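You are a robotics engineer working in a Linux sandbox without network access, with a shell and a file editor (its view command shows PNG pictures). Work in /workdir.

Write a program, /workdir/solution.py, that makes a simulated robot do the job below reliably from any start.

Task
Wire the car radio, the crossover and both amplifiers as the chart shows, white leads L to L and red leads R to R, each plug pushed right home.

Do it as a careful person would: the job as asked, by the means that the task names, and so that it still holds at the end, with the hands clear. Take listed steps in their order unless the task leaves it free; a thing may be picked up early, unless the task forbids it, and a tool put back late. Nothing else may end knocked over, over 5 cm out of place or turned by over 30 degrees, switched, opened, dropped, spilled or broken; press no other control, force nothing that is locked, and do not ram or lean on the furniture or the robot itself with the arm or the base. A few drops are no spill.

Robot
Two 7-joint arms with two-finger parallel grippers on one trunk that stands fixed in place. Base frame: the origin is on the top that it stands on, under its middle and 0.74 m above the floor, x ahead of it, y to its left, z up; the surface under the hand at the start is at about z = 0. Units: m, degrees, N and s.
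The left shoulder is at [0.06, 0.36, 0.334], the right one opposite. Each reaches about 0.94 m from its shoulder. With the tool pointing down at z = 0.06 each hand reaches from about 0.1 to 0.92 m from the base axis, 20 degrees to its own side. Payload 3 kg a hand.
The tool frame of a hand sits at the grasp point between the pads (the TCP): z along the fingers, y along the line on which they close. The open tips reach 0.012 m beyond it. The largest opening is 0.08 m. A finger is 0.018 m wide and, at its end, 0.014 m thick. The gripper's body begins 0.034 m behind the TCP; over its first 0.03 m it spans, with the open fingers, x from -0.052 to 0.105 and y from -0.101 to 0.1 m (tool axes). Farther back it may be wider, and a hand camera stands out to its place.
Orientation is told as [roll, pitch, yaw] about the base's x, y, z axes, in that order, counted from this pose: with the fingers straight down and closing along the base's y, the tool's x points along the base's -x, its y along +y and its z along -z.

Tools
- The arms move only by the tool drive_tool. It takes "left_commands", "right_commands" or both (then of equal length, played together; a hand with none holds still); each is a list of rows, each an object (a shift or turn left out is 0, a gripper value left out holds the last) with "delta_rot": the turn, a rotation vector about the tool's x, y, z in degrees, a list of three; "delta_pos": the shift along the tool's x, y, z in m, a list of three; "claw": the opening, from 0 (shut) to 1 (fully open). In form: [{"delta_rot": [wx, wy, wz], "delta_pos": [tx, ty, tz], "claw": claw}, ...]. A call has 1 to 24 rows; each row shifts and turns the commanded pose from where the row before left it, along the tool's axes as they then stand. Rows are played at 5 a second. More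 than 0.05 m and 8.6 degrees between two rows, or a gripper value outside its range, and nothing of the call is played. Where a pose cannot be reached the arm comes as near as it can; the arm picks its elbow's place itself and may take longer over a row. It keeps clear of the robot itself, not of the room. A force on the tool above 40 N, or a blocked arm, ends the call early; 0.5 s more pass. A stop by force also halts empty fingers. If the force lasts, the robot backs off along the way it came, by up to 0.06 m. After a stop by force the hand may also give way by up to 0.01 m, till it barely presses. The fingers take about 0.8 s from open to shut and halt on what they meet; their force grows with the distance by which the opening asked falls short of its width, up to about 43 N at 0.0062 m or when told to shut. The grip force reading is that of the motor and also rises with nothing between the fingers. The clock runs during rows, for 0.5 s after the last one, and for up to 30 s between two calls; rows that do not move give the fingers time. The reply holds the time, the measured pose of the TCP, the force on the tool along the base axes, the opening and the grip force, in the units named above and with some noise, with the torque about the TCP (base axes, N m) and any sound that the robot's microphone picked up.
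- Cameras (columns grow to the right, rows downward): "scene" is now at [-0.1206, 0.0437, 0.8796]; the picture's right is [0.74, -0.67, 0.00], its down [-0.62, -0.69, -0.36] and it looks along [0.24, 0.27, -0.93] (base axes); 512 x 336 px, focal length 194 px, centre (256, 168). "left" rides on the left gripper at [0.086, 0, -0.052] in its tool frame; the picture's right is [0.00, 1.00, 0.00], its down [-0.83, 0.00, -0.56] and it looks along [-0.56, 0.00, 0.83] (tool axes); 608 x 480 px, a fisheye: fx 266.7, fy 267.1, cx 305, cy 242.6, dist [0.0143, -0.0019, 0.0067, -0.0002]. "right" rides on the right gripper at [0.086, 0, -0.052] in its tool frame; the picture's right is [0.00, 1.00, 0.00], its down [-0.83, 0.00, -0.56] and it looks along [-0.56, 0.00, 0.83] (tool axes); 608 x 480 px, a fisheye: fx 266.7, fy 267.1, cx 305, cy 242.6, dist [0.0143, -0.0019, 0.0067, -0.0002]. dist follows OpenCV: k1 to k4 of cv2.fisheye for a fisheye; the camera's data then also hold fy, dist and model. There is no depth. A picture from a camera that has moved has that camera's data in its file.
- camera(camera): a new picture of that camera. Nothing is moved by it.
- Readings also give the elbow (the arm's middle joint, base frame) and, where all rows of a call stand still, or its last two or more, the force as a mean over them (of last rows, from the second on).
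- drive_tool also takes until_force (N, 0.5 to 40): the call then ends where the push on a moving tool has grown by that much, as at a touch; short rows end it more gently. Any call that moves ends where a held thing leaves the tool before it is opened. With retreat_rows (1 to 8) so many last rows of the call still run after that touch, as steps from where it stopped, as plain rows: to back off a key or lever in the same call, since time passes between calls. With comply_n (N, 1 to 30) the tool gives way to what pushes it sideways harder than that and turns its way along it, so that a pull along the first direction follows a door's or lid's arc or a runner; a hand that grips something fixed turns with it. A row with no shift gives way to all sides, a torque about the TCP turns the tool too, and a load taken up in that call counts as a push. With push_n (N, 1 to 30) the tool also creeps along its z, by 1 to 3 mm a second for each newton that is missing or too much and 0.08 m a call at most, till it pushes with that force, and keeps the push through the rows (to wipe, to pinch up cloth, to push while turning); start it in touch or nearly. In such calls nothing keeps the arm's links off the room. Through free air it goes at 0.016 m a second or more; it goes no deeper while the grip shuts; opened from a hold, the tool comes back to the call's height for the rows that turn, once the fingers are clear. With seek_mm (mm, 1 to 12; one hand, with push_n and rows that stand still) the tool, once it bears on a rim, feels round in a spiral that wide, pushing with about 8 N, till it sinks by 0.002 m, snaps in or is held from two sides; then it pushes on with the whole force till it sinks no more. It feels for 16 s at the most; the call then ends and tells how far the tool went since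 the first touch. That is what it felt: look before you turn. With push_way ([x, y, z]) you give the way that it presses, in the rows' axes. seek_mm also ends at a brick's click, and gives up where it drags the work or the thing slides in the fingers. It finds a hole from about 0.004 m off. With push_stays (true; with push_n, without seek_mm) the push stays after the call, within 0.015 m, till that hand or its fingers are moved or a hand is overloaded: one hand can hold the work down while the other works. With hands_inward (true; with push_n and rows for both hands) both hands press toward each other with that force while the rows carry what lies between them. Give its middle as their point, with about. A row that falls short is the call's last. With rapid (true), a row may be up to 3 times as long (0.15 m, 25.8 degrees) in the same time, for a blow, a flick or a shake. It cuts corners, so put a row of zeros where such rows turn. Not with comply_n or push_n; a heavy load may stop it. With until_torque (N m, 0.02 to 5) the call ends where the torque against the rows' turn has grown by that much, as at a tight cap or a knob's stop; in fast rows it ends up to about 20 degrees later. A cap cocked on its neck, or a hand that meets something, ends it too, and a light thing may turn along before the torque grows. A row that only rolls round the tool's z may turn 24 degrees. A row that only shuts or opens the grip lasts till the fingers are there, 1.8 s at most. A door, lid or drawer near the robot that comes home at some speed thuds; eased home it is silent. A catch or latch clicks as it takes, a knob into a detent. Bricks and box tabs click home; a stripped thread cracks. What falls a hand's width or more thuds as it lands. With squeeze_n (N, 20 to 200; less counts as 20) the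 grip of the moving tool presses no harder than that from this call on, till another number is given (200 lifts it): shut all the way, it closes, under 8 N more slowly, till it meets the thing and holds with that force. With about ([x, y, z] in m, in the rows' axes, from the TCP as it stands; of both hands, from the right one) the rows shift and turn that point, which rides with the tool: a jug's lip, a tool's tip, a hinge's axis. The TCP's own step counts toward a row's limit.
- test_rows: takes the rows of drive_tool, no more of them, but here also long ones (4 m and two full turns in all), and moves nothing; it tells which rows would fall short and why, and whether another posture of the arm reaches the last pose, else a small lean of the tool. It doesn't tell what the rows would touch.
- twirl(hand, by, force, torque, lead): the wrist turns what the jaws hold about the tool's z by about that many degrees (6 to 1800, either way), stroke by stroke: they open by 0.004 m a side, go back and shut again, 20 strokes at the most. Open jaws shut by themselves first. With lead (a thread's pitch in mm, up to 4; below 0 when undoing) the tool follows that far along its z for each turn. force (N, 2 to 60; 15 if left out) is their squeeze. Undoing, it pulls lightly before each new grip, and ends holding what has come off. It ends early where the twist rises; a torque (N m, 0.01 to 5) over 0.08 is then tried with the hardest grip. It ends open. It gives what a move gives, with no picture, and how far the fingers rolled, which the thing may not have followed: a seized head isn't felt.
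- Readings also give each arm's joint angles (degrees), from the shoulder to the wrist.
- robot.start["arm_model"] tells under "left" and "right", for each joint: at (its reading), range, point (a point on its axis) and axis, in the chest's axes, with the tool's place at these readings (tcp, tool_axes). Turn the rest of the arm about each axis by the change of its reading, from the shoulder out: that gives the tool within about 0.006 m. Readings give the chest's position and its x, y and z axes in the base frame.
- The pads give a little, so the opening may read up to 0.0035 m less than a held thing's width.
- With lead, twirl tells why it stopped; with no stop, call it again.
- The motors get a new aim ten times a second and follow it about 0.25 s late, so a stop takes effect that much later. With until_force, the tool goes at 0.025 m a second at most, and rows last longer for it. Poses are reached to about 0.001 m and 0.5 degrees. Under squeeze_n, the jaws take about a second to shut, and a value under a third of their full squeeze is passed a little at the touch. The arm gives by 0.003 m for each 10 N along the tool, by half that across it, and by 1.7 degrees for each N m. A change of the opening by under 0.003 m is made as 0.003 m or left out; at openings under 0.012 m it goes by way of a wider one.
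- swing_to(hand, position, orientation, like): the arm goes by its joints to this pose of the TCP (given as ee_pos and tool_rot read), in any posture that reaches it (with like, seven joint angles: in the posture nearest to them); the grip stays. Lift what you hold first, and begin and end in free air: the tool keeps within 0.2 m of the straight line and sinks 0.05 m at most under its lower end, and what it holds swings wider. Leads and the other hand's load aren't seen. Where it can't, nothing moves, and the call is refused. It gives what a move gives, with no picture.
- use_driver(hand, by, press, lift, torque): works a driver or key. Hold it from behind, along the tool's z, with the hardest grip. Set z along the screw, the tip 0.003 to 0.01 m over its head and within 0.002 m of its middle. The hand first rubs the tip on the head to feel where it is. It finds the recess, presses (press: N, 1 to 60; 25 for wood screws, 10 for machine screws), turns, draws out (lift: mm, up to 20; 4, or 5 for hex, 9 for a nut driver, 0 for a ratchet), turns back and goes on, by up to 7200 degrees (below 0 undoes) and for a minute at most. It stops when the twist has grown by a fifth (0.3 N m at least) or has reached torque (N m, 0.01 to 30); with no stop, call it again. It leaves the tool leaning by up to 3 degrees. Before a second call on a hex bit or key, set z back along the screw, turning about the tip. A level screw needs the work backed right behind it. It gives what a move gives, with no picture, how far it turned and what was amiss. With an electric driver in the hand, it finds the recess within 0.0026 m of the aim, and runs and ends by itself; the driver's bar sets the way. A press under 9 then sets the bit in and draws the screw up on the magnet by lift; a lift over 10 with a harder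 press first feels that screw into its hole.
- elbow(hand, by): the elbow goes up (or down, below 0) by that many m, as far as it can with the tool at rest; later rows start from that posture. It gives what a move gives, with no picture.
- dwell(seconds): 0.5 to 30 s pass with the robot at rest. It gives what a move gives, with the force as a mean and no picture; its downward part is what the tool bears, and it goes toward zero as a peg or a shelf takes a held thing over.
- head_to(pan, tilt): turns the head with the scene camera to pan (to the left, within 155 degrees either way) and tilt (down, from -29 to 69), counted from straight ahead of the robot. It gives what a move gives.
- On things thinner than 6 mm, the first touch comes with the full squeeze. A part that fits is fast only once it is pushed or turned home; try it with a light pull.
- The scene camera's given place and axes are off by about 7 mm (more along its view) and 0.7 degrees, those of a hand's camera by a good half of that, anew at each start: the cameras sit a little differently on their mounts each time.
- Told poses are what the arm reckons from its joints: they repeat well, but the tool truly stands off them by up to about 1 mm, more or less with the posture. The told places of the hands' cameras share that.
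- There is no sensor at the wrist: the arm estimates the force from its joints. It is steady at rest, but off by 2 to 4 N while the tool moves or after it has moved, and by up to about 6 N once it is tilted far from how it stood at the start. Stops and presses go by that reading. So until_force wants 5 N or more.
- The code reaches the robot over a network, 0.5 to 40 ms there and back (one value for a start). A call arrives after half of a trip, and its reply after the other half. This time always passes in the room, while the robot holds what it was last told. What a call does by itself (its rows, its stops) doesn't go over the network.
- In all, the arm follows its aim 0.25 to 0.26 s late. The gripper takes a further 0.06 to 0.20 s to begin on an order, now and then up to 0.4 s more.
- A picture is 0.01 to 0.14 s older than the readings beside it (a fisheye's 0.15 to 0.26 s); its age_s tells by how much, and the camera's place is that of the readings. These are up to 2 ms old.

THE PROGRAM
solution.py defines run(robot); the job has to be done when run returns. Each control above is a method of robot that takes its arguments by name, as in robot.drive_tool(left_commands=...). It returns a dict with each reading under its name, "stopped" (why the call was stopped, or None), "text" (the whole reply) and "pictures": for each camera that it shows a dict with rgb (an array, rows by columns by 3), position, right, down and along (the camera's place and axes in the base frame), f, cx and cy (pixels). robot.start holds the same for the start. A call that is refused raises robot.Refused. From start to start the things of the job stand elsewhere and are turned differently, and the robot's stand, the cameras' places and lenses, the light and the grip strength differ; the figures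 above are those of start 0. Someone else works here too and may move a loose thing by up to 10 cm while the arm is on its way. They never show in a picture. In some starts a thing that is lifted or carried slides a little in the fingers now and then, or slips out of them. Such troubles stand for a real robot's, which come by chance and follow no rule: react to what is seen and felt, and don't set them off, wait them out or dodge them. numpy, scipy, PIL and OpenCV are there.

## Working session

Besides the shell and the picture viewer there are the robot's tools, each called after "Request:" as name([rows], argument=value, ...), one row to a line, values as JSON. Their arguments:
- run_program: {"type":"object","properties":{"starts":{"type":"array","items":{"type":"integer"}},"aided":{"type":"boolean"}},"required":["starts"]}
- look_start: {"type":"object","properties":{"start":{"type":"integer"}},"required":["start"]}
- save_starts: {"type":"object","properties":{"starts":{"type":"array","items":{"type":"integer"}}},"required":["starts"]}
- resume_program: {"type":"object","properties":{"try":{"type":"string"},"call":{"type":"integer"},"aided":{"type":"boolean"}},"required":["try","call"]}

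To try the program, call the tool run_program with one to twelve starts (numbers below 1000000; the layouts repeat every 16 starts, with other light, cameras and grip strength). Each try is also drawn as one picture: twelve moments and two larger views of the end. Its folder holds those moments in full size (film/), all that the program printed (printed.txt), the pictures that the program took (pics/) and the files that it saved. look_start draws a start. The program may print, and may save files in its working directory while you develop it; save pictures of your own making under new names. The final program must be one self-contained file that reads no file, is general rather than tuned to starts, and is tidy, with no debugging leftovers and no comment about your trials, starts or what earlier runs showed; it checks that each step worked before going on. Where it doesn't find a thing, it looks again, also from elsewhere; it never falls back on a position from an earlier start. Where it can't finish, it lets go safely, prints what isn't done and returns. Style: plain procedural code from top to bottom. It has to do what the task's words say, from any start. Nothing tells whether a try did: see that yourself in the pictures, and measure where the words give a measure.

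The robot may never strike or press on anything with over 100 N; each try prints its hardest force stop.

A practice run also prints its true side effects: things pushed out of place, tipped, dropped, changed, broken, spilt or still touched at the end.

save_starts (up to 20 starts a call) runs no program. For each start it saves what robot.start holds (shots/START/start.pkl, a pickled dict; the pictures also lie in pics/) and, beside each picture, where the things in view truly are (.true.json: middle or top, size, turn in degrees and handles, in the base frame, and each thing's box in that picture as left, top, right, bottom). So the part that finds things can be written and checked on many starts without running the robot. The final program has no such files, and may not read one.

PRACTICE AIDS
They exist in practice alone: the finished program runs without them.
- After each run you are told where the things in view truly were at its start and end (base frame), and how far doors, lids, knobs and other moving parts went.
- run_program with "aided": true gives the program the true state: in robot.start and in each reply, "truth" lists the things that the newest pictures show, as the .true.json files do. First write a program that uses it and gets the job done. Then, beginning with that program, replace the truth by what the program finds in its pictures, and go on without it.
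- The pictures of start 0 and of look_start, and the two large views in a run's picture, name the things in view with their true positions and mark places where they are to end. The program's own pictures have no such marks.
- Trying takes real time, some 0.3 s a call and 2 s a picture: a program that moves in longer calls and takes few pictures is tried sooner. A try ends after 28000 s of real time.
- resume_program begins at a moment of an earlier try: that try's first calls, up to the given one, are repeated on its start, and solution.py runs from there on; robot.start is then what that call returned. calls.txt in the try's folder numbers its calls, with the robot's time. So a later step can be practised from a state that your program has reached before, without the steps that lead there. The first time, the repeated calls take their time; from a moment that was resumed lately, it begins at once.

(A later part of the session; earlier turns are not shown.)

```bash
cd /workdir && cat src/70_planning.py
```

```text
# ---------------------------------------------------------------- what is in the way

def is_anchored(lead):
    return any(end and end["socket"] for end in lead["ends"])


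def outline_of(lead):
    """The lead's traced lines. Of a doubtful trace from a socket only the beginning counts."""
    length = 18 if is_anchored(lead) and lead["cost"] > TRUSTED_CORD else None
    return [line_of(end)[:length] for end in lead["ends"] if end]


def map_obstacles(views, leads):
    """Give each lead maps of what a finger could come down on, and of how far away the other leads are."""
    lines = [line for lead in leads for line in outline_of(lead)]
    lifted = [line[k:k + 2] for line in lines for k in range(len(line) - 1) if line[k, 2] > RAISED - 0.003]
    clutter = np.float32(np.maximum(ramp(level_map(views, "clutter", 0.007), 0.45, 0.8), drawn(views, lifted, 4)))
    for lead in leads:
        others = [other for other in leads if other is not lead]
        lead.update({"corner": views[0]["corner"], "clutter": clutter})
        for name, group in (("to others", others), ("to anchored", filter(is_anchored, others))):
            lead[name] = distance_map(drawn(views, [line for other in group for line in outline_of(other)], 1))
        unexplained = (clutter > 0.6) & (drawn(views, outline_of(lead), 19) == 0)
        lead["room"] = np.minimum(lead["to others"], distance_map(unexplained.astype(np.uint8)))


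def around(lead, name, points):
    return read_map(lead[name], lead["corner"], points)


def gap_to_standing(points):
    """How far each of these points lies, seen from above, from the nearest plug that stands in a socket."""
    gaps = np.ones(points.shape[:-1])
    for socket in STATE["plugged"]:
        offset = points - socket_place(socket)[0]
        gaps = np.minimum(gaps, np.hypot(np.minimum(offset[..., 0] + 0.04, 0.0), offset[..., 1]) - PLUG_RADIUS)
    return gaps


def hand_outline(opening):
    """Points on the fingers and on the underside of the hand, in the tool's axes."""
    fingers = [(x, side * (opening / 2 + thick), z) for x in (-0.009, 0.009) for side in (-1, 1)
               for thick, z in ((0.014, 0.012), (0.023, -0.018), (0.029, -0.034))]
    body = [(side * x, y, z) for side in (-1, 1) for x, z in ((0.022, -0.034), (0.031, -0.044))
            for y in np.linspace(-0.101, 0.101, 15)]
    return np.array(fingers + body + [(x, y, -0.045) for x in (0.06, 0.105) for y in (-0.03, 0.03)])


def hand_clearance(poses, opening):
    """How far the hand stays from the head's post, the arms' bases, the wall and the units at each pose."""
    points = poses[:, None, :3] + hand_outline(opening) @ np.swapaxes(axes_of(poses), 1, 2)
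    gaps = [np.linalg.norm(points[..., :2] - centre, axis=-1) - radius
            for centre, radius in ((HEAD_POST, 0.078), (SHOULDER["left"], 0.10), (SHOULDER["right"], 0.10))]
    gaps.append(wall_line() - points[..., 1])
    for unit, (x, y, _) in STATE["units"].items():
        _, width, height = UNITS[unit]["size"]
        gaps.append(np.max([x - 0.002 - points[..., 0], np.abs(points[..., 1] - y) - width / 2 - 0.025,
                            points[..., 2] - height], axis=0))
    return np.min(gaps, axis=(0, 2))


def reach_margin(hand, poses):
    """How far inside the arm's comfortable reach each pose lies, judged by the wrist's place and turn."""
    along, flange = axes_of(poses)[..., 2], flange_of(poses)
    from_shoulder = flange - [*SHOULDER[hand], SHOULDER_HEIGHT]
    outward = from_shoulder * [1.0, 1.0, 0.0]
    outward -= (outward * along).sum(axis=1, keepdims=True) * along
    wrist = from_shoulder - 0.088 * outward / np.linalg.norm(outward, axis=1, keepdims=True)
    return np.min([0.708 - np.linalg.norm(wrist, axis=1), np.linalg.norm(wrist[:, :2], axis=1) - 0.205,
                   np.linalg.norm(flange[:, :2] - SHOULDER[OTHER[hand]], axis=1) - 0.188,
                   (155.0 - np.abs(poses[:, 5] - wrist_middle(hand, poses))) / 500.0,
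                   wall_line() - 0.09 - np.maximum(poses[:, 1], flange[:, 1])], axis=0)


# ---------------------------------------------------------------- choosing a grip

def grip_poses(kind, spot, styles):
    """The poses that grip at this spot with the fingers off the table, and how far below the TCP they hold.

    A style is the shift along the plug or cord, the turn from its heading, the pitch and the roll.
    """
    shift, turn, pitch, roll = styles.T
    places = spot[:2] + shift[:, None] * unit_vector(spot[3])
    poses = np.column_stack([places, np.zeros(len(styles)), roll, pitch, spot[3] + turn])
    downward = -axes_of(poses)[:, 2]
    lowest = np.abs(downward) @ [0.009, OPENING[kind] / 2 + 0.014, 0.012] + TABLE_CLEARANCE[kind]
    poses[:, 2] = np.maximum(lowest, spot[2] + 0.005)
    below = (poses[:, 2] - spot[2]) / downward[:, 2]
    poses[:, :2] -= below[:, None] * axes_of(poses)[:, :2, 2]
    return poses, below


def grounded(kind, spot):
    """The spot, set on the table unless it is plainly above it."""
    return np.array([*spot[:2], spot[2] - 0.002 if spot[2] > RAISED else RADIUS[kind], spot[3]])


def grip_styles(kind):
    """The styles of grip that are tried, and what speaks against each."""
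    if kind == "plug":
        choices = ((0.0, -0.004), (0, 10, -10, 20, -20), (0, -9, 12, 24), (0, 2.5, -2.5, 5, -5, 8, -8))
    else:
        choices = ((0.0,), (0, 15, -15, 30, -30), (0, -9, 12, 24), (0,))
    styles = combinations(*choices)
    costs = np.abs(styles) @ [40.0, 0.02, 0.04, 0.08]
    return np.vstack([styles, styles * [1, 1, -1, 1] + [0, 180, 0, 0]]), np.concatenate([costs, costs + 0.15])


def grips_at(lead, kind, spot):
    """The best grips on a plug or a cord at this spot: for each hand and way round, an upright and a leaning one."""
    spot = grounded(kind, spot)
    styles, costs = grip_styles(kind)
    poses, below = grip_poses(kind, spot, styles)
    middles = poses[:, [0, 1, 2, 5]]
    aside = np.arange(1.0, 500 * OPENING[kind] + 16.0, 2.0)
    under_fingers = patch(middles, np.arange(-10.0, 11.0, 2.0), np.concatenate([aside, -aside]))
    foreign = np.abs((under_fingers[..., :2] - spot[:2]) @ unit_vector(spot[3] + 90.0)) > RADIUS[kind] + 0.0045
    clutter = 4.0 * (around(lead, "clutter", under_fingers) * foreign).sum(axis=1)
    widest = 500 * OPENING[kind] + 21.0
    usable = ((clutter < 45) & (hand_clearance(poses, OPENING[kind]) > 0.002) & ((below < 0.0112) | (kind == "cord"))
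              & (gap_to_standing(patch(middles, (-9, 0, 9), np.linspace(-widest, widest, 9))).min(axis=1) > 0.001))
    lifted = patch(spot[None], range(-30, 27, 4) if kind == "plug" else range(-16, 17, 4), (0,))
    mistakable = kind == "cord" and lead["cost"] > PLAIN_CORD and around(lead, "to anchored", lifted).min() < 0.005
    usable &= gap_to_standing(lifted).min() > 0.004 and spot[0] < front_line() + 0.012 and not mistakable
    costs = (costs + 0.03 * clutter + 0.6 * ramp(around(lead, "to others", lifted).min(), 0.012, 0.005)
             + 3.0 * ramp(around(lead, "to anchored", lifted).min(), 0.014, 0.006) + 0.8 * (spot[2] > PLUG_RADIUS))
    reverse, upright = styles[:, 1] > 90, (np.abs(styles[:, 2]) < 15) & (kind == "plug")
    grips = []
    for hand in HANDS:
        poses[:, 5] = wrist_middle(hand, poses) + wrap(poses[:, 5] - wrist_middle(hand, poses))
        margin = reach_margin(hand, poses)
        totals = costs + ramp(margin, 0.03, 0.0) * 0.3
        for failed_hand, pose, weight in STATE["failures"]:
            alike = (np.linalg.norm(poses[:, :2] - pose[:2], axis=1) < 0.015) & (failed_hand in (hand, None))
            totals = totals + alike * weight * (1.0 + (np.abs(wrap(poses[:, 3:] - pose[3:])).max(axis=1) < 8))
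        for group in (upright & reverse, upright & ~reverse, ~upright & reverse, ~upright & ~reverse):
            allowed = np.flatnonzero(usable & group & (margin > 0) & (totals < 8.0))
            if len(allowed):
                best = allowed[totals[allowed].argmin()]
                grips.append({"hand": hand, "kind": kind, "spot": spot, "style": styles[best], "cost": totals[best],
                              "pose": poses[best].copy(), "upright": upright[best], "reverse": reverse[best],
                              "behind": 0.0})
    return grips


# ---------------------------------------------------------------- choosing what to do next

def socket_pose(hand, socket, hold, gap):
    """The pose that holds the plug in line with the socket, with its tip this far from the mouth.

    The hold tells where the plug lies in the tool's axes, whether it points backward, and at which pitch it is level.
    """
    mouth, yaw = socket_place(socket)
    pose = make_pose(hand, mouth, yaw + 180.0 * hold["reverse"], hold["pitch"])
    pose[:3] -= (BODY_TO_TIP + gap) * np.array([*unit_vector(yaw), 0.0]) + axes_of(pose) @ hold["place"]
    return pose


def home_pose(hand, socket, reverse, pitch=0.0):
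    """The pose at which a plug in a plain grip is home in the socket, or None if the hand cannot get there."""
    hold = {"place": np.array([0.0, 0.0, 0.0065]), "reverse": reverse, "pitch": pitch}
    pose = socket_pose(hand, socket, hold, BODY_TO_MOUTH - BODY_TO_TIP)
    margin = min(reach_margin(hand, pose[None])[0], hand_clearance(pose[None], OPENING["plug"])[0])
    return pose if margin > 0.002 else None


def finished_loop(socket):
    """The line along which a lead will lie once it joins this socket to its partner."""
    first, second = socket_place(socket)[0], socket_place(partner_of(socket))[0]
    angles = np.linspace(0.0, np.pi, 60)[:, None]
    depth = 0.29 - 0.375 * np.linalg.norm(second - first)
    return (first + second) / 2 + np.cos(angles) * (first - second) / 2 - np.sin(angles) * [depth, 0.0, 0.0]


def cover(line, spots):
    """How badly a cord along this line would cover plugs at these spots: from 0 to 2."""
    distances = np.linalg.norm(spots[:, None, :2] - line[:, :2], axis=-1).min(axis=1)
    return ramp(distances, 0.05, 0.02) * (1.0 + ramp(front_line() - spots[:, 0], 0.13, 0.07))


def turns_for(lead, sockets):
    """How far to turn each end on the way to its socket, so that no loop is left in the cord."""
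    turns = [wrap(-end["spot"][3]) if end else 0.0 for end in lead["ends"]]
    if lead["cost"] < LOST_CORD:
        first, second = lead["ends"]
        headings = np.concatenate([[first["spot"][3] + 180.0], first["cord"][:, 3], [second["spot"][3]]])
        wanted = 180.0 * np.sign(socket_place(sockets[0])[0][1] - socket_place(sockets[1])[0][1])
        spare = 360.0 * np.round((wrap(np.diff(headings)).sum() - turns[0] + turns[1] - wanted) / 360.0)
        if second["socket"] or (not first["socket"] and abs(turns[0] + spare) < abs(turns[1] - spare)):
            turns[0] += spare
        else:
            turns[1] -= spare
    return turns


def plugging_plans(job):
    """The ways to take the job's plug straight to its socket."""
    plans = []
    for grip in job["end"]["grips"] if job["end"] else ():
        hand, pose = grip["hand"], grip["pose"]
        home = home_pose(hand, job["socket"], grip["reverse"], pose[4]) if grip["upright"] else None
        if home is not None:
            goal = home - [0.02, 0, 0, 0, 0, 0]
            cost = (grip["cost"] + 3.0 * (abs(goal[5] - pose[5] - job["turn"]) > 180)
                    + 0.5 * abs(goal[1] - SHOULDER[hand][1]) + 0.5 * STATE["misses"].count((hand, job["socket"])))
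            plans.append({"job": job, "grip": grip, "above": raised(goal, HOVER_HEIGHT), "goal": goal, "cost": cost,
                          "plugs in": True})
    return plans


def way_to_go(lead, link):
    """How far the lead lies to the side of the sockets that this link joins."""
    return (np.mean([end["spot"][1] for end in lead["ends"] if end])
            - np.mean([socket_place((pair, "red"))[0][1] for pair in link]))


def detour(leads, lead, sockets):
    """How much farther the free leads of a colour must be carried in all if this one goes to these sockets."""
    free = [other for other in leads
            if other["colour"] == lead["colour"] and not is_anchored(other) and any(other["ends"])]
    links = [link for link in CHART if not any((pair, lead["colour"]) in STATE["plugged"] for pair in link)]
    totals = {True: [], False: []}
    for order in itertools.permutations(links):
        total = sum(way_to_go(other, link) ** 2 for other, link in zip(free, order))
        totals[any(other is lead and sockets[0][0] in link for other, link in zip(free, order))].append(total)
    return min(totals[True], default=0.0) - min(totals[True] + totals[False])


def harm_to(lead, course):
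    """How badly the lead's loose plugs would be covered by the other lead of this course."""
    return sum(cover(course["loop"], end["spot"][None])[0] for end in lead["ends"] if end and not end["socket"])


def is_cornered(lead):
    """Whether all that shows of the lead lies close to the fronts, so that other leads would soon shut it in."""
    return lead["cost"] >= LOST_CORD and all(line[:, 0].min() > front_line() - 0.10 for line in outline_of(lead))


def courses(leads):
    """The ways to wire one more lead, the best first. Each has a job for every end that is not yet in its socket.

    A lead that is begun is finished first, then a cornered one. Of the others, those come first that would be
    covered rather than cover.
    """
    found = []
    for lead, link, way in itertools.product(leads, CHART, (1, -1)):
        ends, sockets = lead["ends"], [(pair, lead["colour"]) for pair in link[::way]]
        jobs = [{"lead": lead, "end": end, "other": other, "socket": socket, "turn": turn}
                for end, other, socket, turn in zip(ends, ends[::-1], sockets, turns_for(lead, sockets))
                if socket not in STATE["plugged"]]
        if not (jobs and any(ends) and all((end and end["socket"]) == (socket if socket in STATE["plugged"] else None)
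                                           for end, socket in zip(ends, sockets))):
            continue
        for job in jobs:
            job["plans"] = plugging_plans(job)
            job["effort"] = min([plan["cost"] for plan in job["plans"]] + [4.0])
        cost = sum(0.2 * job["effort"] + 0.008 * abs(job["turn"]) for job in jobs) + 0.01 * lead["cost"]
        if not is_anchored(lead):
            cost += 30.0 + 60.0 * detour(leads, lead, sockets) - 5.0 * is_cornered(lead)
        found.append({"lead": lead, "jobs": jobs, "cost": cost, "loop": finished_loop(sockets[0])})
    found.sort(key=lambda course: course["cost"])
    best = [next((course for course in found if course["lead"] is lead), None) for lead in leads]
    for course in found:
        course["rivals"] = [other for other in best if other and other["lead"] is not course["lead"]]
        course["cost"] += sum(harm_to(other["lead"], course) - harm_to(course["lead"], other)
                              for other in course["rivals"])
    return sorted(found, key=lambda course: course["cost"])


def spot_badness(job, spots, turns, keep_off):
    """How far each spot is from one where the job's plug is easily taken and turned to its socket; 0 at best."""
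    reach = np.full(len(spots), -1.0)
    for hand, reverse in itertools.product(HANDS, (False, True)):
        goal = home_pose(hand, job["socket"], reverse)
        if goal is not None:
            poses = np.column_stack([spots[:, :2], np.tile([0.0125, 0.0, 0.0], (len(spots), 1)), goal[5] - turns])
            reach = np.maximum(reach, reach_margin(hand, poses))
    corners = patch(spots, (-30, 30), (-100, -50, 0, 50, 100))[..., :2]
    robot = np.min([np.linalg.norm(corners - centre, axis=-1).min(axis=1)
                    for centre in (HEAD_POST, *SHOULDER.values())], axis=0)
    room = around(job["lead"], "room", patch(spots, (-24, -12, 0, 12, 22), (-14, 0, 14))).min(axis=1)
    far = np.linalg.norm(spots[:, :2] - socket_place(partner_of(job["socket"]))[0][:2], axis=1)
    badness = (np.maximum(0.03 - reach, 0.0) / 0.04 + np.maximum(0.125 - robot, 0.0) / 0.03
               + 1.5 * ramp(room, 0.025, 0.0)
               + np.maximum(corners[..., 0].max(axis=1) + 0.012 - front_line(), 0.0) / 0.06
               + 1.5 * ramp(spots[:, 0], front_line() - 0.07, front_line())
               + 0.5 * ramp(far, 0.32, 0.42) + 0.002 * np.abs(turns))
    return badness + sum(cover(line, spots) for line in keep_off)


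def trailing(spots, slack, starts, goals):
    """Where plugs end that trail on this length of cord while the hand goes from the starts to the goals."""
    spots = np.array(np.broadcast_to(spots, (len(goals), 4)))
    for share in np.linspace(0.0, 1.0, 8):
        offset = spots[:, :2] - (starts + share * (goals - starts))[:, :2]
        pull = np.maximum(np.linalg.norm(offset, axis=1) - slack, 0.0)
        spots[:, :2] -= pull[:, None] * unit_vector(heading_of(offset))
        spots[:, 3] += wrap(heading_of(offset) - spots[:, 3]) * (1.0 - np.exp(-pull / 0.03))
    return spots


def leash(job, grip):
    """The point at which the job's lead is held by a socket and how far the grip may go from it, or None."""
    if job["other"] and job["other"]["socket"]:
        return cord_start(job["other"]["spot"])[:3], CORD_LENGTH - grip["behind"] - 0.035
    return None


def best_shift(job, fellow, grip, spot, keep_off):
    """Where to take this grip so that the plug at this spot comes to lie well: a list of one plan, or of none.

    A plug that is taken by its cord is lifted till it hangs free, set on the table and laid over by a sloping move.
    """
    hand, pose, behind = grip["hand"], grip["pose"], grip["behind"]
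    heading = spot[3] + (behind > 0) * wrap(heading_of(spot[:2] - grip["spot"][:2]) - spot[3])
    x, y, turn = combinations(np.arange(0.14, 0.345, 0.02), spot[1] + np.arange(-0.30, 0.31, 0.02),
                              range(-150, 151, 30)).T
    spots = np.column_stack([x, y, np.full(len(x), PLUG_RADIUS), heading + turn])
    height = max(behind + 0.045, HOVER_HEIGHT)
    aboves, goals = (np.column_stack([spots[:, :2] - back * unit_vector(spots[:, 3]),
                                      np.tile([z, 0.0, pose[4]], (len(x), 1)), pose[5] + turn])
                     for back, z in ((min(behind, 0.03), height), (0.95 * behind, SET_DOWN_HEIGHT[grip["kind"]])))
    usable = (np.minimum(reach_margin(hand, goals), reach_margin(hand, aboves)) > 0.005) & (goals[:, 0] > 0.10)
    usable &= np.linalg.norm(spots[:, :2] - spot[:2], axis=1) + np.abs(spots[:, 3] - spot[3]) / 2000 > 0.025
    usable &= np.minimum(spots[:, 1], goals[:, 1]) > edge_line() + 0.16
    tether = leash(job, grip)
    if tether:
        usable &= np.linalg.norm(goals[:, :3] - tether[0], axis=1) < tether[1]
    for poses in (goals, aboves):
        usable[usable] = hand_clearance(poses[usable], OPENING["plug"]) > 0.004 if usable.any() else False
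    spots, aboves, goals, turn = spots[usable], aboves[usable], goals[usable], turn[usable]
    if len(goals) == 0:
        return []
    costs = (spot_badness(job, spots, job["turn"] + spot[3] - spots[:, 3], keep_off)
             + 2.0 * np.linalg.norm(spots[:, :2] - spot[:2], axis=1) + 0.002 * np.abs(turn)
             + 0.3 * ramp(around(job["lead"], "room", goals[:, None, :2])[:, 0], 0.025, 0.0))
    if tether:
        costs += 15.0 * np.maximum(np.linalg.norm(aboves[:, :3] - tether[0], axis=1) - tether[1], 0.0)
    elif job["other"]:
        before, rest = job["other"]["spot"], CORD_LENGTH + 0.036 - behind
        after = trailing(trailing(before, other_leg(rest, height), pose, aboves), 0.95 * rest, aboves, goals)
        costs += ramp(np.linalg.norm(after[:, :2] - spots[:, :2], axis=1), 0.055, 0.03)
        if fellow:
            both = np.vstack([before, after])
            badness = spot_badness(fellow, both, wrap(-both[:, 3]), keep_off)
            costs += 0.7 * (badness[1:] - min(badness[0], 1.0))
    best = costs.argmin()
    cost = 1.0 + grip["cost"] + costs[best] + 0.5 * STATE["shifts"].count(job["socket"])
    return [{"job": job, "grip": grip, "above": aboves[best], "goal": goals[best], "cost": cost, "plugs in": False}]


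def shifting_plans(course, job, keep_off=()):
    """The ways to bring the job's end of a lead into the open: by its plug, by its cord or by the lead's other plug."""
    if job["end"]:
        spot, cord, grips = job["end"]["spot"], job["end"]["cord"] + HALF_TURN, list(job["end"]["grips"])
    else:
        spot, cord, grips = job["other"]["cord"][-1], job["other"]["cord"][::-1], []
    first = 0.023 + (0.0 if is_seen(job["end"]) else max(CORD_LENGTH - len(cord) * CORD_STEP, 0.0))
    farther = [(grip, first + k * CORD_STEP) for k in range(3, min(len(cord), 76), 2)
               for grip in grips_at(job["lead"], "cord", cord[k])]
    farther += [(grip, CORD_LENGTH + 0.036) for grip in (job["other"] or {}).get("grips", ())]
    grips += [dict(grip, cost=grip["cost"] + 0.3 + 3.0 * behind + 0.4 * ramp(behind, 0.08, 0.04), behind=behind)
              for grip, behind in farther]
    fellow = next((other for other in course["jobs"] if other is not job), None)
    chosen = []
    for grip in sorted(grips, key=lambda grip: grip["cost"]):
        if not any((other["hand"], other["reverse"]) == (grip["hand"], grip["reverse"])
                   and abs(other["behind"] - grip["behind"]) < 0.035 for other in chosen):
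            chosen.append(grip)
    return [plan for grip in chosen[:14] for plan in best_shift(job, fellow, grip, spot, keep_off)]


def clearing_plans(course):
    """The ways to take other plugs from close to the fronts, where this course's lead would cover them."""
    return [dict(plan, clears=True) for other in course["rivals"] for job in other["jobs"]
            if job["end"] and cover(course["loop"], job["end"]["spot"][None])[0] > 1.15
            for plan in shifting_plans(other, job, [course["loop"]]) if plan["cost"] < 5.0]


def plans_for(course):
    """What could be done next on this course, the best first."""
    jobs, plans = course["jobs"], []
    for job in jobs:
        rest = [other for other in jobs if other is not job]
        line = np.linspace(socket_place(job["socket"])[0], socket_place(job["socket"])[0] - [0.11, 0.0, 0.0], 12)
        after = sum(2.0 * max(other["effort"] - 1.5, 0.0) for other in rest)
        for spot in (other["end"]["spot"] for other in rest if other["end"]):
            after += cover(line, spot[None])[0] + ramp(np.linalg.norm(spot[:2] - line[0, :2]), 0.34, 0.44)
        plans += [dict(plan, cost=plan["cost"] + after) for plan in job["plans"]]
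    if min([plan["cost"] for plan in plans], default=9.0) > 1.8:
        for job in jobs:
            if job["effort"] > 1.5 or all(other["effort"] <= 1.5 for other in jobs):
                plans += shifting_plans(course, job)
    plans.sort(key=lambda plan: plan["cost"])
    if plans and plans[0]["plugs in"] and not is_anchored(course["lead"]) and STATE["clearings"] < 8:
        return sorted(clearing_plans(course), key=lambda plan: plan["cost"])[:3] + plans
    return plans
```

```bash
cd /workdir && cat src/80_acting.py; cat dev/build.sh; cat dev/sum.sh
```

```text
# ---------------------------------------------------------------- handling

def holds(hand, kind):
    return HELD_WIDTH[kind][0] < reading(hand, "width") < HELD_WIDTH[kind][1]


def let_go(hand, kind):
    """Open the fingers and lift them straight off. A cord is drawn up first, so that it cannot spring onto a finger."""
    opening = OPENING[kind]
    if kind == "cord" and holds(hand, kind) and move(hand, [raised(pose_of(hand), 0.07)], until_force=TUG_LIMIT):
        opening = 0.05
    drive(hand, [{"claw": opening / 0.08}])
    here = pose_of(hand)
    move(hand, [raised(here, max(here[2], HOVER_HEIGHT))], step=0.025)


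def shake_off(hand):
    """Shake the open hand low over the middle of the table, so that a lead that hangs on a finger comes off."""
    make_room(hand, [-0.05, 0.05])
    if move(hand, route(hand, pose_of(hand), make_pose(hand, [0.25, 0.0, 0.16], -90.0 * SIDE[hand])), opening=0.08):
        drive(hand, [{"delta_pos": [x, 0.0, 0.0]} for x in (0.05, *(-0.1, 0.1) * 4, -0.05)], rapid=True)


def note_failure(grip, weight, either_hand=True):
    STATE["failures"].append((None if either_hand else grip["hand"], grip["pose"], weight))


def carrying_route(plan, start, above):
    """Poses that lift a lead from the start and bring it to the pose above its goal, without pulling at a socket."""
    grip = plan["grip"]
    lifted = raised(start, above[2])
    poses, tether = np.array([lifted] + route(grip["hand"], lifted, above)), leash(plan["job"], grip)
    if tether:
        offsets = poses[:, :3] - tether[0]
        poses[:, :3] = tether[0] + offsets * np.minimum(1.0, tether[1] / np.linalg.norm(offsets, axis=1, keepdims=True))
    return list(poses)


def first_in_reach(plans):
    """The first of the plans that the robot says it can follow, with the other hand out of its way."""
    for plan in plans:
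        grip, above, goal = plan["grip"], plan["above"], plan["goal"]
        hand, pose = grip["hand"], grip["pose"]
        make_room(hand, [pose[1], above[1], goal[1]])
        approach = route(hand, pose_of(hand), raised(pose, HOVER_HEIGHT))
        if in_reach(hand, [*approach, pose, *carrying_route(plan, pose, above), goal]):
            return plan
        note_failure(grip, 0.7, either_hand=False)
    return None


def spot_from_close(grip, colour):
    """The spot to grip as the hovering hand sees it, or None if the thing is no longer there."""
    spot = grip["spot"]
    view = table_view(photograph(grip["hand"]), spot[:2] - 0.09, (0.18, 0.18))
    if grip["kind"] == "plug":
        for _ in range(4):
            spot, score = settled([view], colour, spot, 0.0)
        return spot if score > 0.35 else None
    offsets = combinations(np.arange(-0.008, 0.0081, 0.0005), range(-15, 16, 5))
    spots = spot + offsets @ [[*unit_vector(spot[3] + 90.0), 0.0, 0.0], [0.0, 0.0, 0.0, 1.0]]
    scores = cord_score(view, colour, spots) - 15.0 * np.abs(offsets[:, 0])
    return spots[scores.argmax()] if scores.max() > 0.35 else None


def bear_on(hand, direction, distance, force, stuck_force):
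    """Push in short steps till the hand has gone this far or bears with this force; give the row that eases off again.

    The lesser force ends the push where the hand gets no farther, and 10 N do once a plug has snapped in.
    """
    step = 0.002 * axes_of(pose_of(hand)).T @ direction
    drive(hand, [{}, {}])
    start, at_rest, travel = pose_of(hand)[:3], np.array(reading(hand, "force")), [0.0]
    while travel[-1] < distance and 0.002 * len(travel) < distance + 0.012:
        if not drive(hand, [{"delta_pos": step.tolist()}, {}, {}]):
            return {}
        felt = (at_rest - reading(hand, "force")) @ direction
        travel.append((pose_of(hand)[:3] - start) @ direction)
        stuck = len(travel) > 2 and travel[-1] - travel[-3] < 0.0005
        if felt > (10.0 if "snap" in STATE["heard"] else stuck_force if stuck else force):
            break
    return {"delta_pos": (step * (travel[-1] / 0.002 - len(travel) + 1)).tolist()}


def come_down(hand, pose):
    """Lower the open hand to the pose with care; how far above it the hand has stopped."""
    if pose_of(hand)[2] > pose[2] + 0.03:
        move(hand, [raised(pose, pose[2] + 0.025)], step=0.02)
    move(hand, [raised(pose, pose[2] + gap) for gap in (0.003, 0.0015, 0.0007, 0.0)], step=0.004, until_force=10)
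    return pose_of(hand)[2] - pose[2]


def close_on(hand, kind, pose):
    """Come down to the pose and shut the fingers; True if they hold a thing of this kind."""
    if come_down(hand, pose) < (0.003 if kind == "plug" else 0.0015):
        drive(hand, [{"claw": 0.0}], squeeze_n=200 if kind == "plug" else 20)
        if holds(hand, kind):
            return True
    let_go(hand, kind)
    return False


def close_and_level(hand, pose):
    """Take a plug lightly and press it onto the table, so that it turns level; True if it is then held firmly."""
    STATE["heard"] = ""
    for rise in (0.0075, 0.004):
        come_down(hand, raised(pose, pose[2] + rise))
        drive(hand, [{"claw": 0.06}], squeeze_n=20)
        if holds(hand, "plug") and reading(hand, "width") > 0.0103:
            ease_off = bear_on(hand, np.array([0.0, 0.0, -1.0]), pose_of(hand)[2] - 0.012, 20.0, 20.0)
            seated = pose_of(hand)[2] < pose[2] + 0.004
            if seated:
                drive(hand, [{"claw": 0.0}, {}], squeeze_n=200)
            drive(hand, [ease_off])
            if seated and holds(hand, "plug"):
                return True
        drive(hand, [{"claw": OPENING["plug"] / 0.08}])
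    let_go(hand, "plug")
    return False


def take(grip, colour, level=False):
    """Look again from close by and grip, levelling the plug if that is asked; the hold that this gives, or None."""
    hand, kind = grip["hand"], grip["kind"]
    if not move(hand, route(hand, pose_of(hand), raised(grip["pose"], grip["spot"][2] + 0.085)), opening=OPENING[kind]):
        note_failure(grip, 1.0, either_hand=False)
        return None
    spot = spot_from_close(grip, colour)
    if spot is not None:
        pose = grip_poses(kind, spot, grip["style"][None])[0][0]
        pose = make_pose(hand, pose[:3], *pose[:2:-1])
        if close_and_level(hand, pose) if level else close_on(hand, kind, pose):
            here = pose_of(hand)
            if level:
                spot[2] = max(PLUG_RADIUS, here[2] - 0.0105)
            place = axes_of(here).T @ (spot[:3] - here[:3]) * [1, 0, 1]
            return {"place": place, "reverse": grip["reverse"], "pitch": here[4], "from": here}
    note_failure(grip, 0.8)
    return None


def carry(plan, above, goal):
    """Bring a lead over the others and down to the goal, unless its cord tugs; True if it is still held there."""
    hand, kind = plan["grip"]["hand"], plan["grip"]["kind"]
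    arrived = (move(hand, carrying_route(plan, pose_of(hand), above), until_force=TUG_LIMIT) and holds(hand, kind)
               and move(hand, [goal], until_force=TUG_LIMIT))
    return arrived and holds(hand, kind)


def set_down(hand, kind):
    """Lower what the hand may still hold over the open table, and let go."""
    here = pose_of(hand)
    if holds(hand, kind) and here[2] > SET_DOWN_HEIGHT[kind] + 0.005:
        low = in_the_open(hand, raised(here, SET_DOWN_HEIGHT[kind]))
        low[0] = min(low[0], front_line() - 0.06 - 0.06 * abs(np.sin(np.radians(low[5]))))
        move(hand, [raised(low, here[2])], until_force=TUG_LIMIT)
        move(hand, [raised(pose_of(hand), low[2])], step=0.006, until_force=10)
    let_go(hand, kind)


def shift_lead(plan):
    grip = plan["grip"]
    STATE["clearings"] += "clears" in plan
    if take(grip, plan["job"]["lead"]["colour"]):
        STATE["shifts"].append(plan["job"]["socket"])
        arrived = carry(plan, plan["above"], plan["goal"])
        set_down(grip["hand"], grip["kind"])
        note_failure(grip, 0.3 if arrived else 1.0)


def push_on(hand, socket, stuck_force):
    """Push the held plug on toward the socket till it bears hard, and ease off again."""
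    mouth, yaw = socket_place(socket)
    forward = np.array([*unit_vector(yaw), 0.0])
    drive(hand, [bear_on(hand, forward, (mouth - pose_of(hand)[:3]) @ forward - 0.011, 20.0, stuck_force)])


def push_home(hand, socket, hold):
    """Set the pin on the socket and push, feeling round for the hole if need be; True if the plug snapped in.

    There is no further try once the plug has slid back between the fingers.
    """
    STATE["heard"] = ""
    for lift, feel in ((0.0, False), (0.0, True), (0.005, True)):
        ready = socket_pose(hand, socket, hold, 0.002) + [0.0, 0.0, lift, 0.0, 0.0, 0.0]
        for step in (0.005, 0.002):
            move(hand, [ready], step=step)
        if feel:
            way = axes_of(ready).T @ [*unit_vector(socket_place(socket)[1]), 0.0]
            drive(hand, [{}, {}, {}], push_n=10, push_way=way.tolist(), seek_mm=6)
        push_on(hand, socket, 16.0 if feel else 10.0)
        if "snap" in STATE["heard"] or not holds(hand, "plug"):
            break
        back = pose_of(hand)
        slid = back[0] > ready[0] + BODY_TO_TIP - BODY_TO_MOUTH + 0.005
        back[0] = ready[0] - 0.006
        move(hand, [back], step=0.005)
        if slid:
            break
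    return "snap" in STATE["heard"]


def is_propped(end):
    """Whether the cord seems to hold the rear of this plug up off the table."""
    return end["spot"][2] > 0.0105 or end["cord"][:7, 2].max() > 0.0145


def plug_in(plan):
    """Take a plug to its socket and push it home; if it will not go in, put it back where it lay."""
    hand, socket = plan["grip"]["hand"], plan["job"]["socket"]
    missed_before = any(missed == socket for _, missed in STATE["misses"])
    hold = take(plan["grip"], socket[1], level=missed_before or is_propped(plan["job"]["end"]))
    if hold is None:
        return
    before = socket_pose(hand, socket, hold, 0.012)
    if carry(plan, raised(before, HOVER_HEIGHT), before):
        snapped = push_home(hand, socket, hold)
        if snapped or not holds(hand, "plug"):
            STATE["plugged"].append(socket)
            STATE["gaps"][socket] = 0.0
            if snapped:
                STATE["sure"].add(socket)
            let_go(hand, "plug")
            return
        STATE["misses"].append((hand, socket))
        carry(plan, raised(hold["from"], HOVER_HEIGHT), raised(hold["from"], SET_DOWN_HEIGHT["plug"]))
    note_failure(plan["grip"], 0.4, either_hand=False)
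    set_down(hand, "plug")


def draw_out(socket, distance):
    """Grip the plug that stands in this socket and draw it back by this distance; the hand that holds it, or None."""
    hands = sorted(HANDS, key=lambda hand: abs(socket_place(socket)[0][1] - SHOULDER[hand][1]))
    for hand, reverse in itertools.product(hands, (False, True)):
        home = home_pose(hand, socket, reverse)
        if home is not None:
            pose = home - [0.004, 0.0, 0.0, 0.0, 0.0, 0.0]
            make_room(hand, [pose[1]])
            if move(hand, route(hand, pose_of(hand), raised(pose, HOVER_HEIGHT)), opening=OPENING["plug"]):
                if not close_on(hand, "plug", pose):
                    return None
                others = STATE["sure"] - {socket}
                move(hand, [pose_of(hand) - [distance, 0.0, 0.0, 0.0, 0.0, 0.0]], step=0.003)
                STATE["sure"] = others
                return hand
    return None


def reseat(socket, distance):
    """Draw a plug that may not be home back by this distance, and push it in hard."""
    hand = draw_out(socket, distance)
    if hand:
        STATE["heard"] = ""
        push_on(hand, socket, 16.0)
        STATE["sure"].add(socket)
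        STATE["gaps"][socket] = 0.0
        let_go(hand, "plug")


def unplug(socket):
    """Draw a plug out of its socket and lay it down in front of it."""
    hand = draw_out(socket, 0.025)
    if hand:
        set_down(hand, "plug")
        STATE["plugged"].remove(socket)


# ---------------------------------------------------------------- the job

def review_sockets(views):
    """Look at the plugs in the sockets; give those that may not be home, and forget those that have come out.

    A plug that has snapped in is forgotten only when it is missed twice.
    Each mending leaves less doubt about a small gap.
    """
    for socket in list(STATE["plugged"]):
        gap = seat_gap(views, socket)
        if gap is None:
            if socket not in STATE["sure"]:
                STATE["plugged"].remove(socket)
            STATE["sure"].discard(socket)
        elif -0.002 < gap < 0.008:
            STATE["gaps"][socket] = gap
            if gap < HOME_GAP:
                STATE["sure"].add(socket)
    return [socket for socket in STATE["plugged"]
            if socket not in STATE["sure"] or STATE["gaps"][socket] > HOME_GAP + 0.001 * STATE["mended"].count(socket)]


def unfinished_sockets(leads):
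    """The sockets whose lead does not end in the socket that the chart names, the one plugged last first."""
    wrong = [end["socket"] for lead in leads for end, other in (lead["ends"], lead["ends"][::-1])
             if end and end["socket"] and (other and other["socket"]) != partner_of(end["socket"])]
    return [socket for socket in STATE["plugged"][::-1] if socket in wrong]


def choose_plan(views, leads):
    """The best thing to do next that the robot can reach, or None."""
    map_obstacles(views, leads)
    for lead in leads:
        for end in lead["ends"]:
            if end and not end["socket"]:
                end["grips"] = grips_at(lead, "plug", end["spot"]) if is_seen(end) else []
    for course in courses(leads)[:10]:
        plan = first_in_reach(plans_for(course)[:5])
        if plan:
            return plan
    return None


def put_right(doubtful, unfinished):
    """Mend what has been mended least: reseat a doubtful plug, or take out a stubborn or misplaced one."""
    socket = min(doubtful + unfinished, key=STATE["mended"].count)
    STATE["mended"].append(socket)
    if socket in doubtful and STATE["mended"].count(socket) % 3:
        reseat(socket, 0.0 if STATE["mended"].count(socket) == 1 else 0.006)
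    else:
        unplug(socket)


def wire_up():
    """Survey and act, one plug at a time; give the sockets that are not wired as the chart shows."""
    sockets = [(pair, colour) for link in CHART for pair in link for colour in COLOURS]
    idle, unseen, last_hand = 0, 12, None
    for count in itertools.count():
        views = survey(0.025 * ((count + 1) % 3 - 1))
        doubtful, leads = review_sockets(views), trace_leads(views)
        STATE["pairs seen"] = [np.array([end["spot"][:2] for end in lead["ends"]])
                               for lead in leads if lead["margin"] > 20 and all(lead["ends"])]
        unfinished = unfinished_sockets(leads)
        wanting = [socket for socket in sockets if socket not in STATE["plugged"] or socket in doubtful + unfinished]
        if not wanting or count == MOST_ROUNDS or idle == 6:
            return wanting
        unseen_before, unseen = unseen, sum(not is_seen(end) for lead in leads for end in lead["ends"])
        snagged = last_hand and unseen > unseen_before
        plan = None if snagged else choose_plan(views, leads)
        idle = 0 if plan or snagged else idle + 1
        if snagged:
            shake_off(last_hand)
        elif plan and plan["plugs in"]:
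            plug_in(plan)
        elif plan:
            shift_lead(plan)
        elif idle % 3 == 2 and unseen:
            for hand in HANDS:
                shake_off(hand)
        elif idle > 2 and doubtful + unfinished:
            put_right(doubtful, unfinished)
            idle = 1
        else:
            STATE["failures"].clear()
        last_hand = plan and plan["grip"]["hand"]
        del views, leads, plan


def run(robot):
    STATE.update({
        "robot": robot,
        "reply": robot.start,  # the latest readings
        "heard": "",           # the sounds since the last push began
        "mount": {hand: np.zeros(6) for hand in HANDS},  # how each hand's camera sits off its told place
        "units": {},           # x, y and yaw of the middle of each unit's front
        "plugged": [],         # the sockets that hold a plug
        "sure": set(),         # those whose plug was heard or seen to be home
        "gaps": {},            # how far each plug stands out beyond home
        "mended": [],          # the sockets whose plug was reseated or taken out
        "pairs seen": [],      # the places of the plugs that plainly share a cord
        "failures": [],        # the grips to avoid: hand, pose and weight
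        "misses": [],          # hand and socket of each push that failed
        "shifts": [],          # the socket for whose sake each lead was shifted
        "clearings": 0,        # how often a plug was moved only to keep it uncovered
    })
    if not (find_units() and measure_sockets()):
        print("Not done: the units and their sockets were not found, so nothing is wired.")
        return
    wanting = wire_up()
    if wanting:
        print("Not done: these sockets are not wired as the chart shows:", ", ".join(map(" ".join, wanting)))
    else:
        print("All six leads are wired and every plug is home.")
#!/bin/bash
cd /workdir; cat src/*.py "$@" > solution.py; python3 -m py_compile solution.py
#!/bin/bash
# one line per try
for d in "$@"; do f=$d/log.txt; echo "$(basename $d) rounds $(grep -c '^[0-9]' $f) plug $(grep -c PLUG $f) shift $(grep -c ' shift \| clear ' $f) nogrip $(grep -c 'no grip' $f) level $(grep -c levelled $f) seek $(grep -c '^ *seek' $f) pop $(grep -c 'heard.*pop' $f) thud $(grep -c 'heard.*thud' $f) stop40 $(grep -c '! .*40 N' $f) carry $(grep -c 'carry ended' $f) shake $(grep -c shaken $f) mend $(grep -c "put right" $f) arm $(grep -c 'ARM PRESS' $f) | $(tail -1 $d/printed.txt | cut -c1-90)"; done
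```

```bash
cd /workdir && cp -r src src_v6 && dev/build.sh dev/debug.py dev/watch.py && tail -5 solution.py
```

```text
            return r
        return call
real_run = run
def run(robot):
    real_run(Watched(robot))
```

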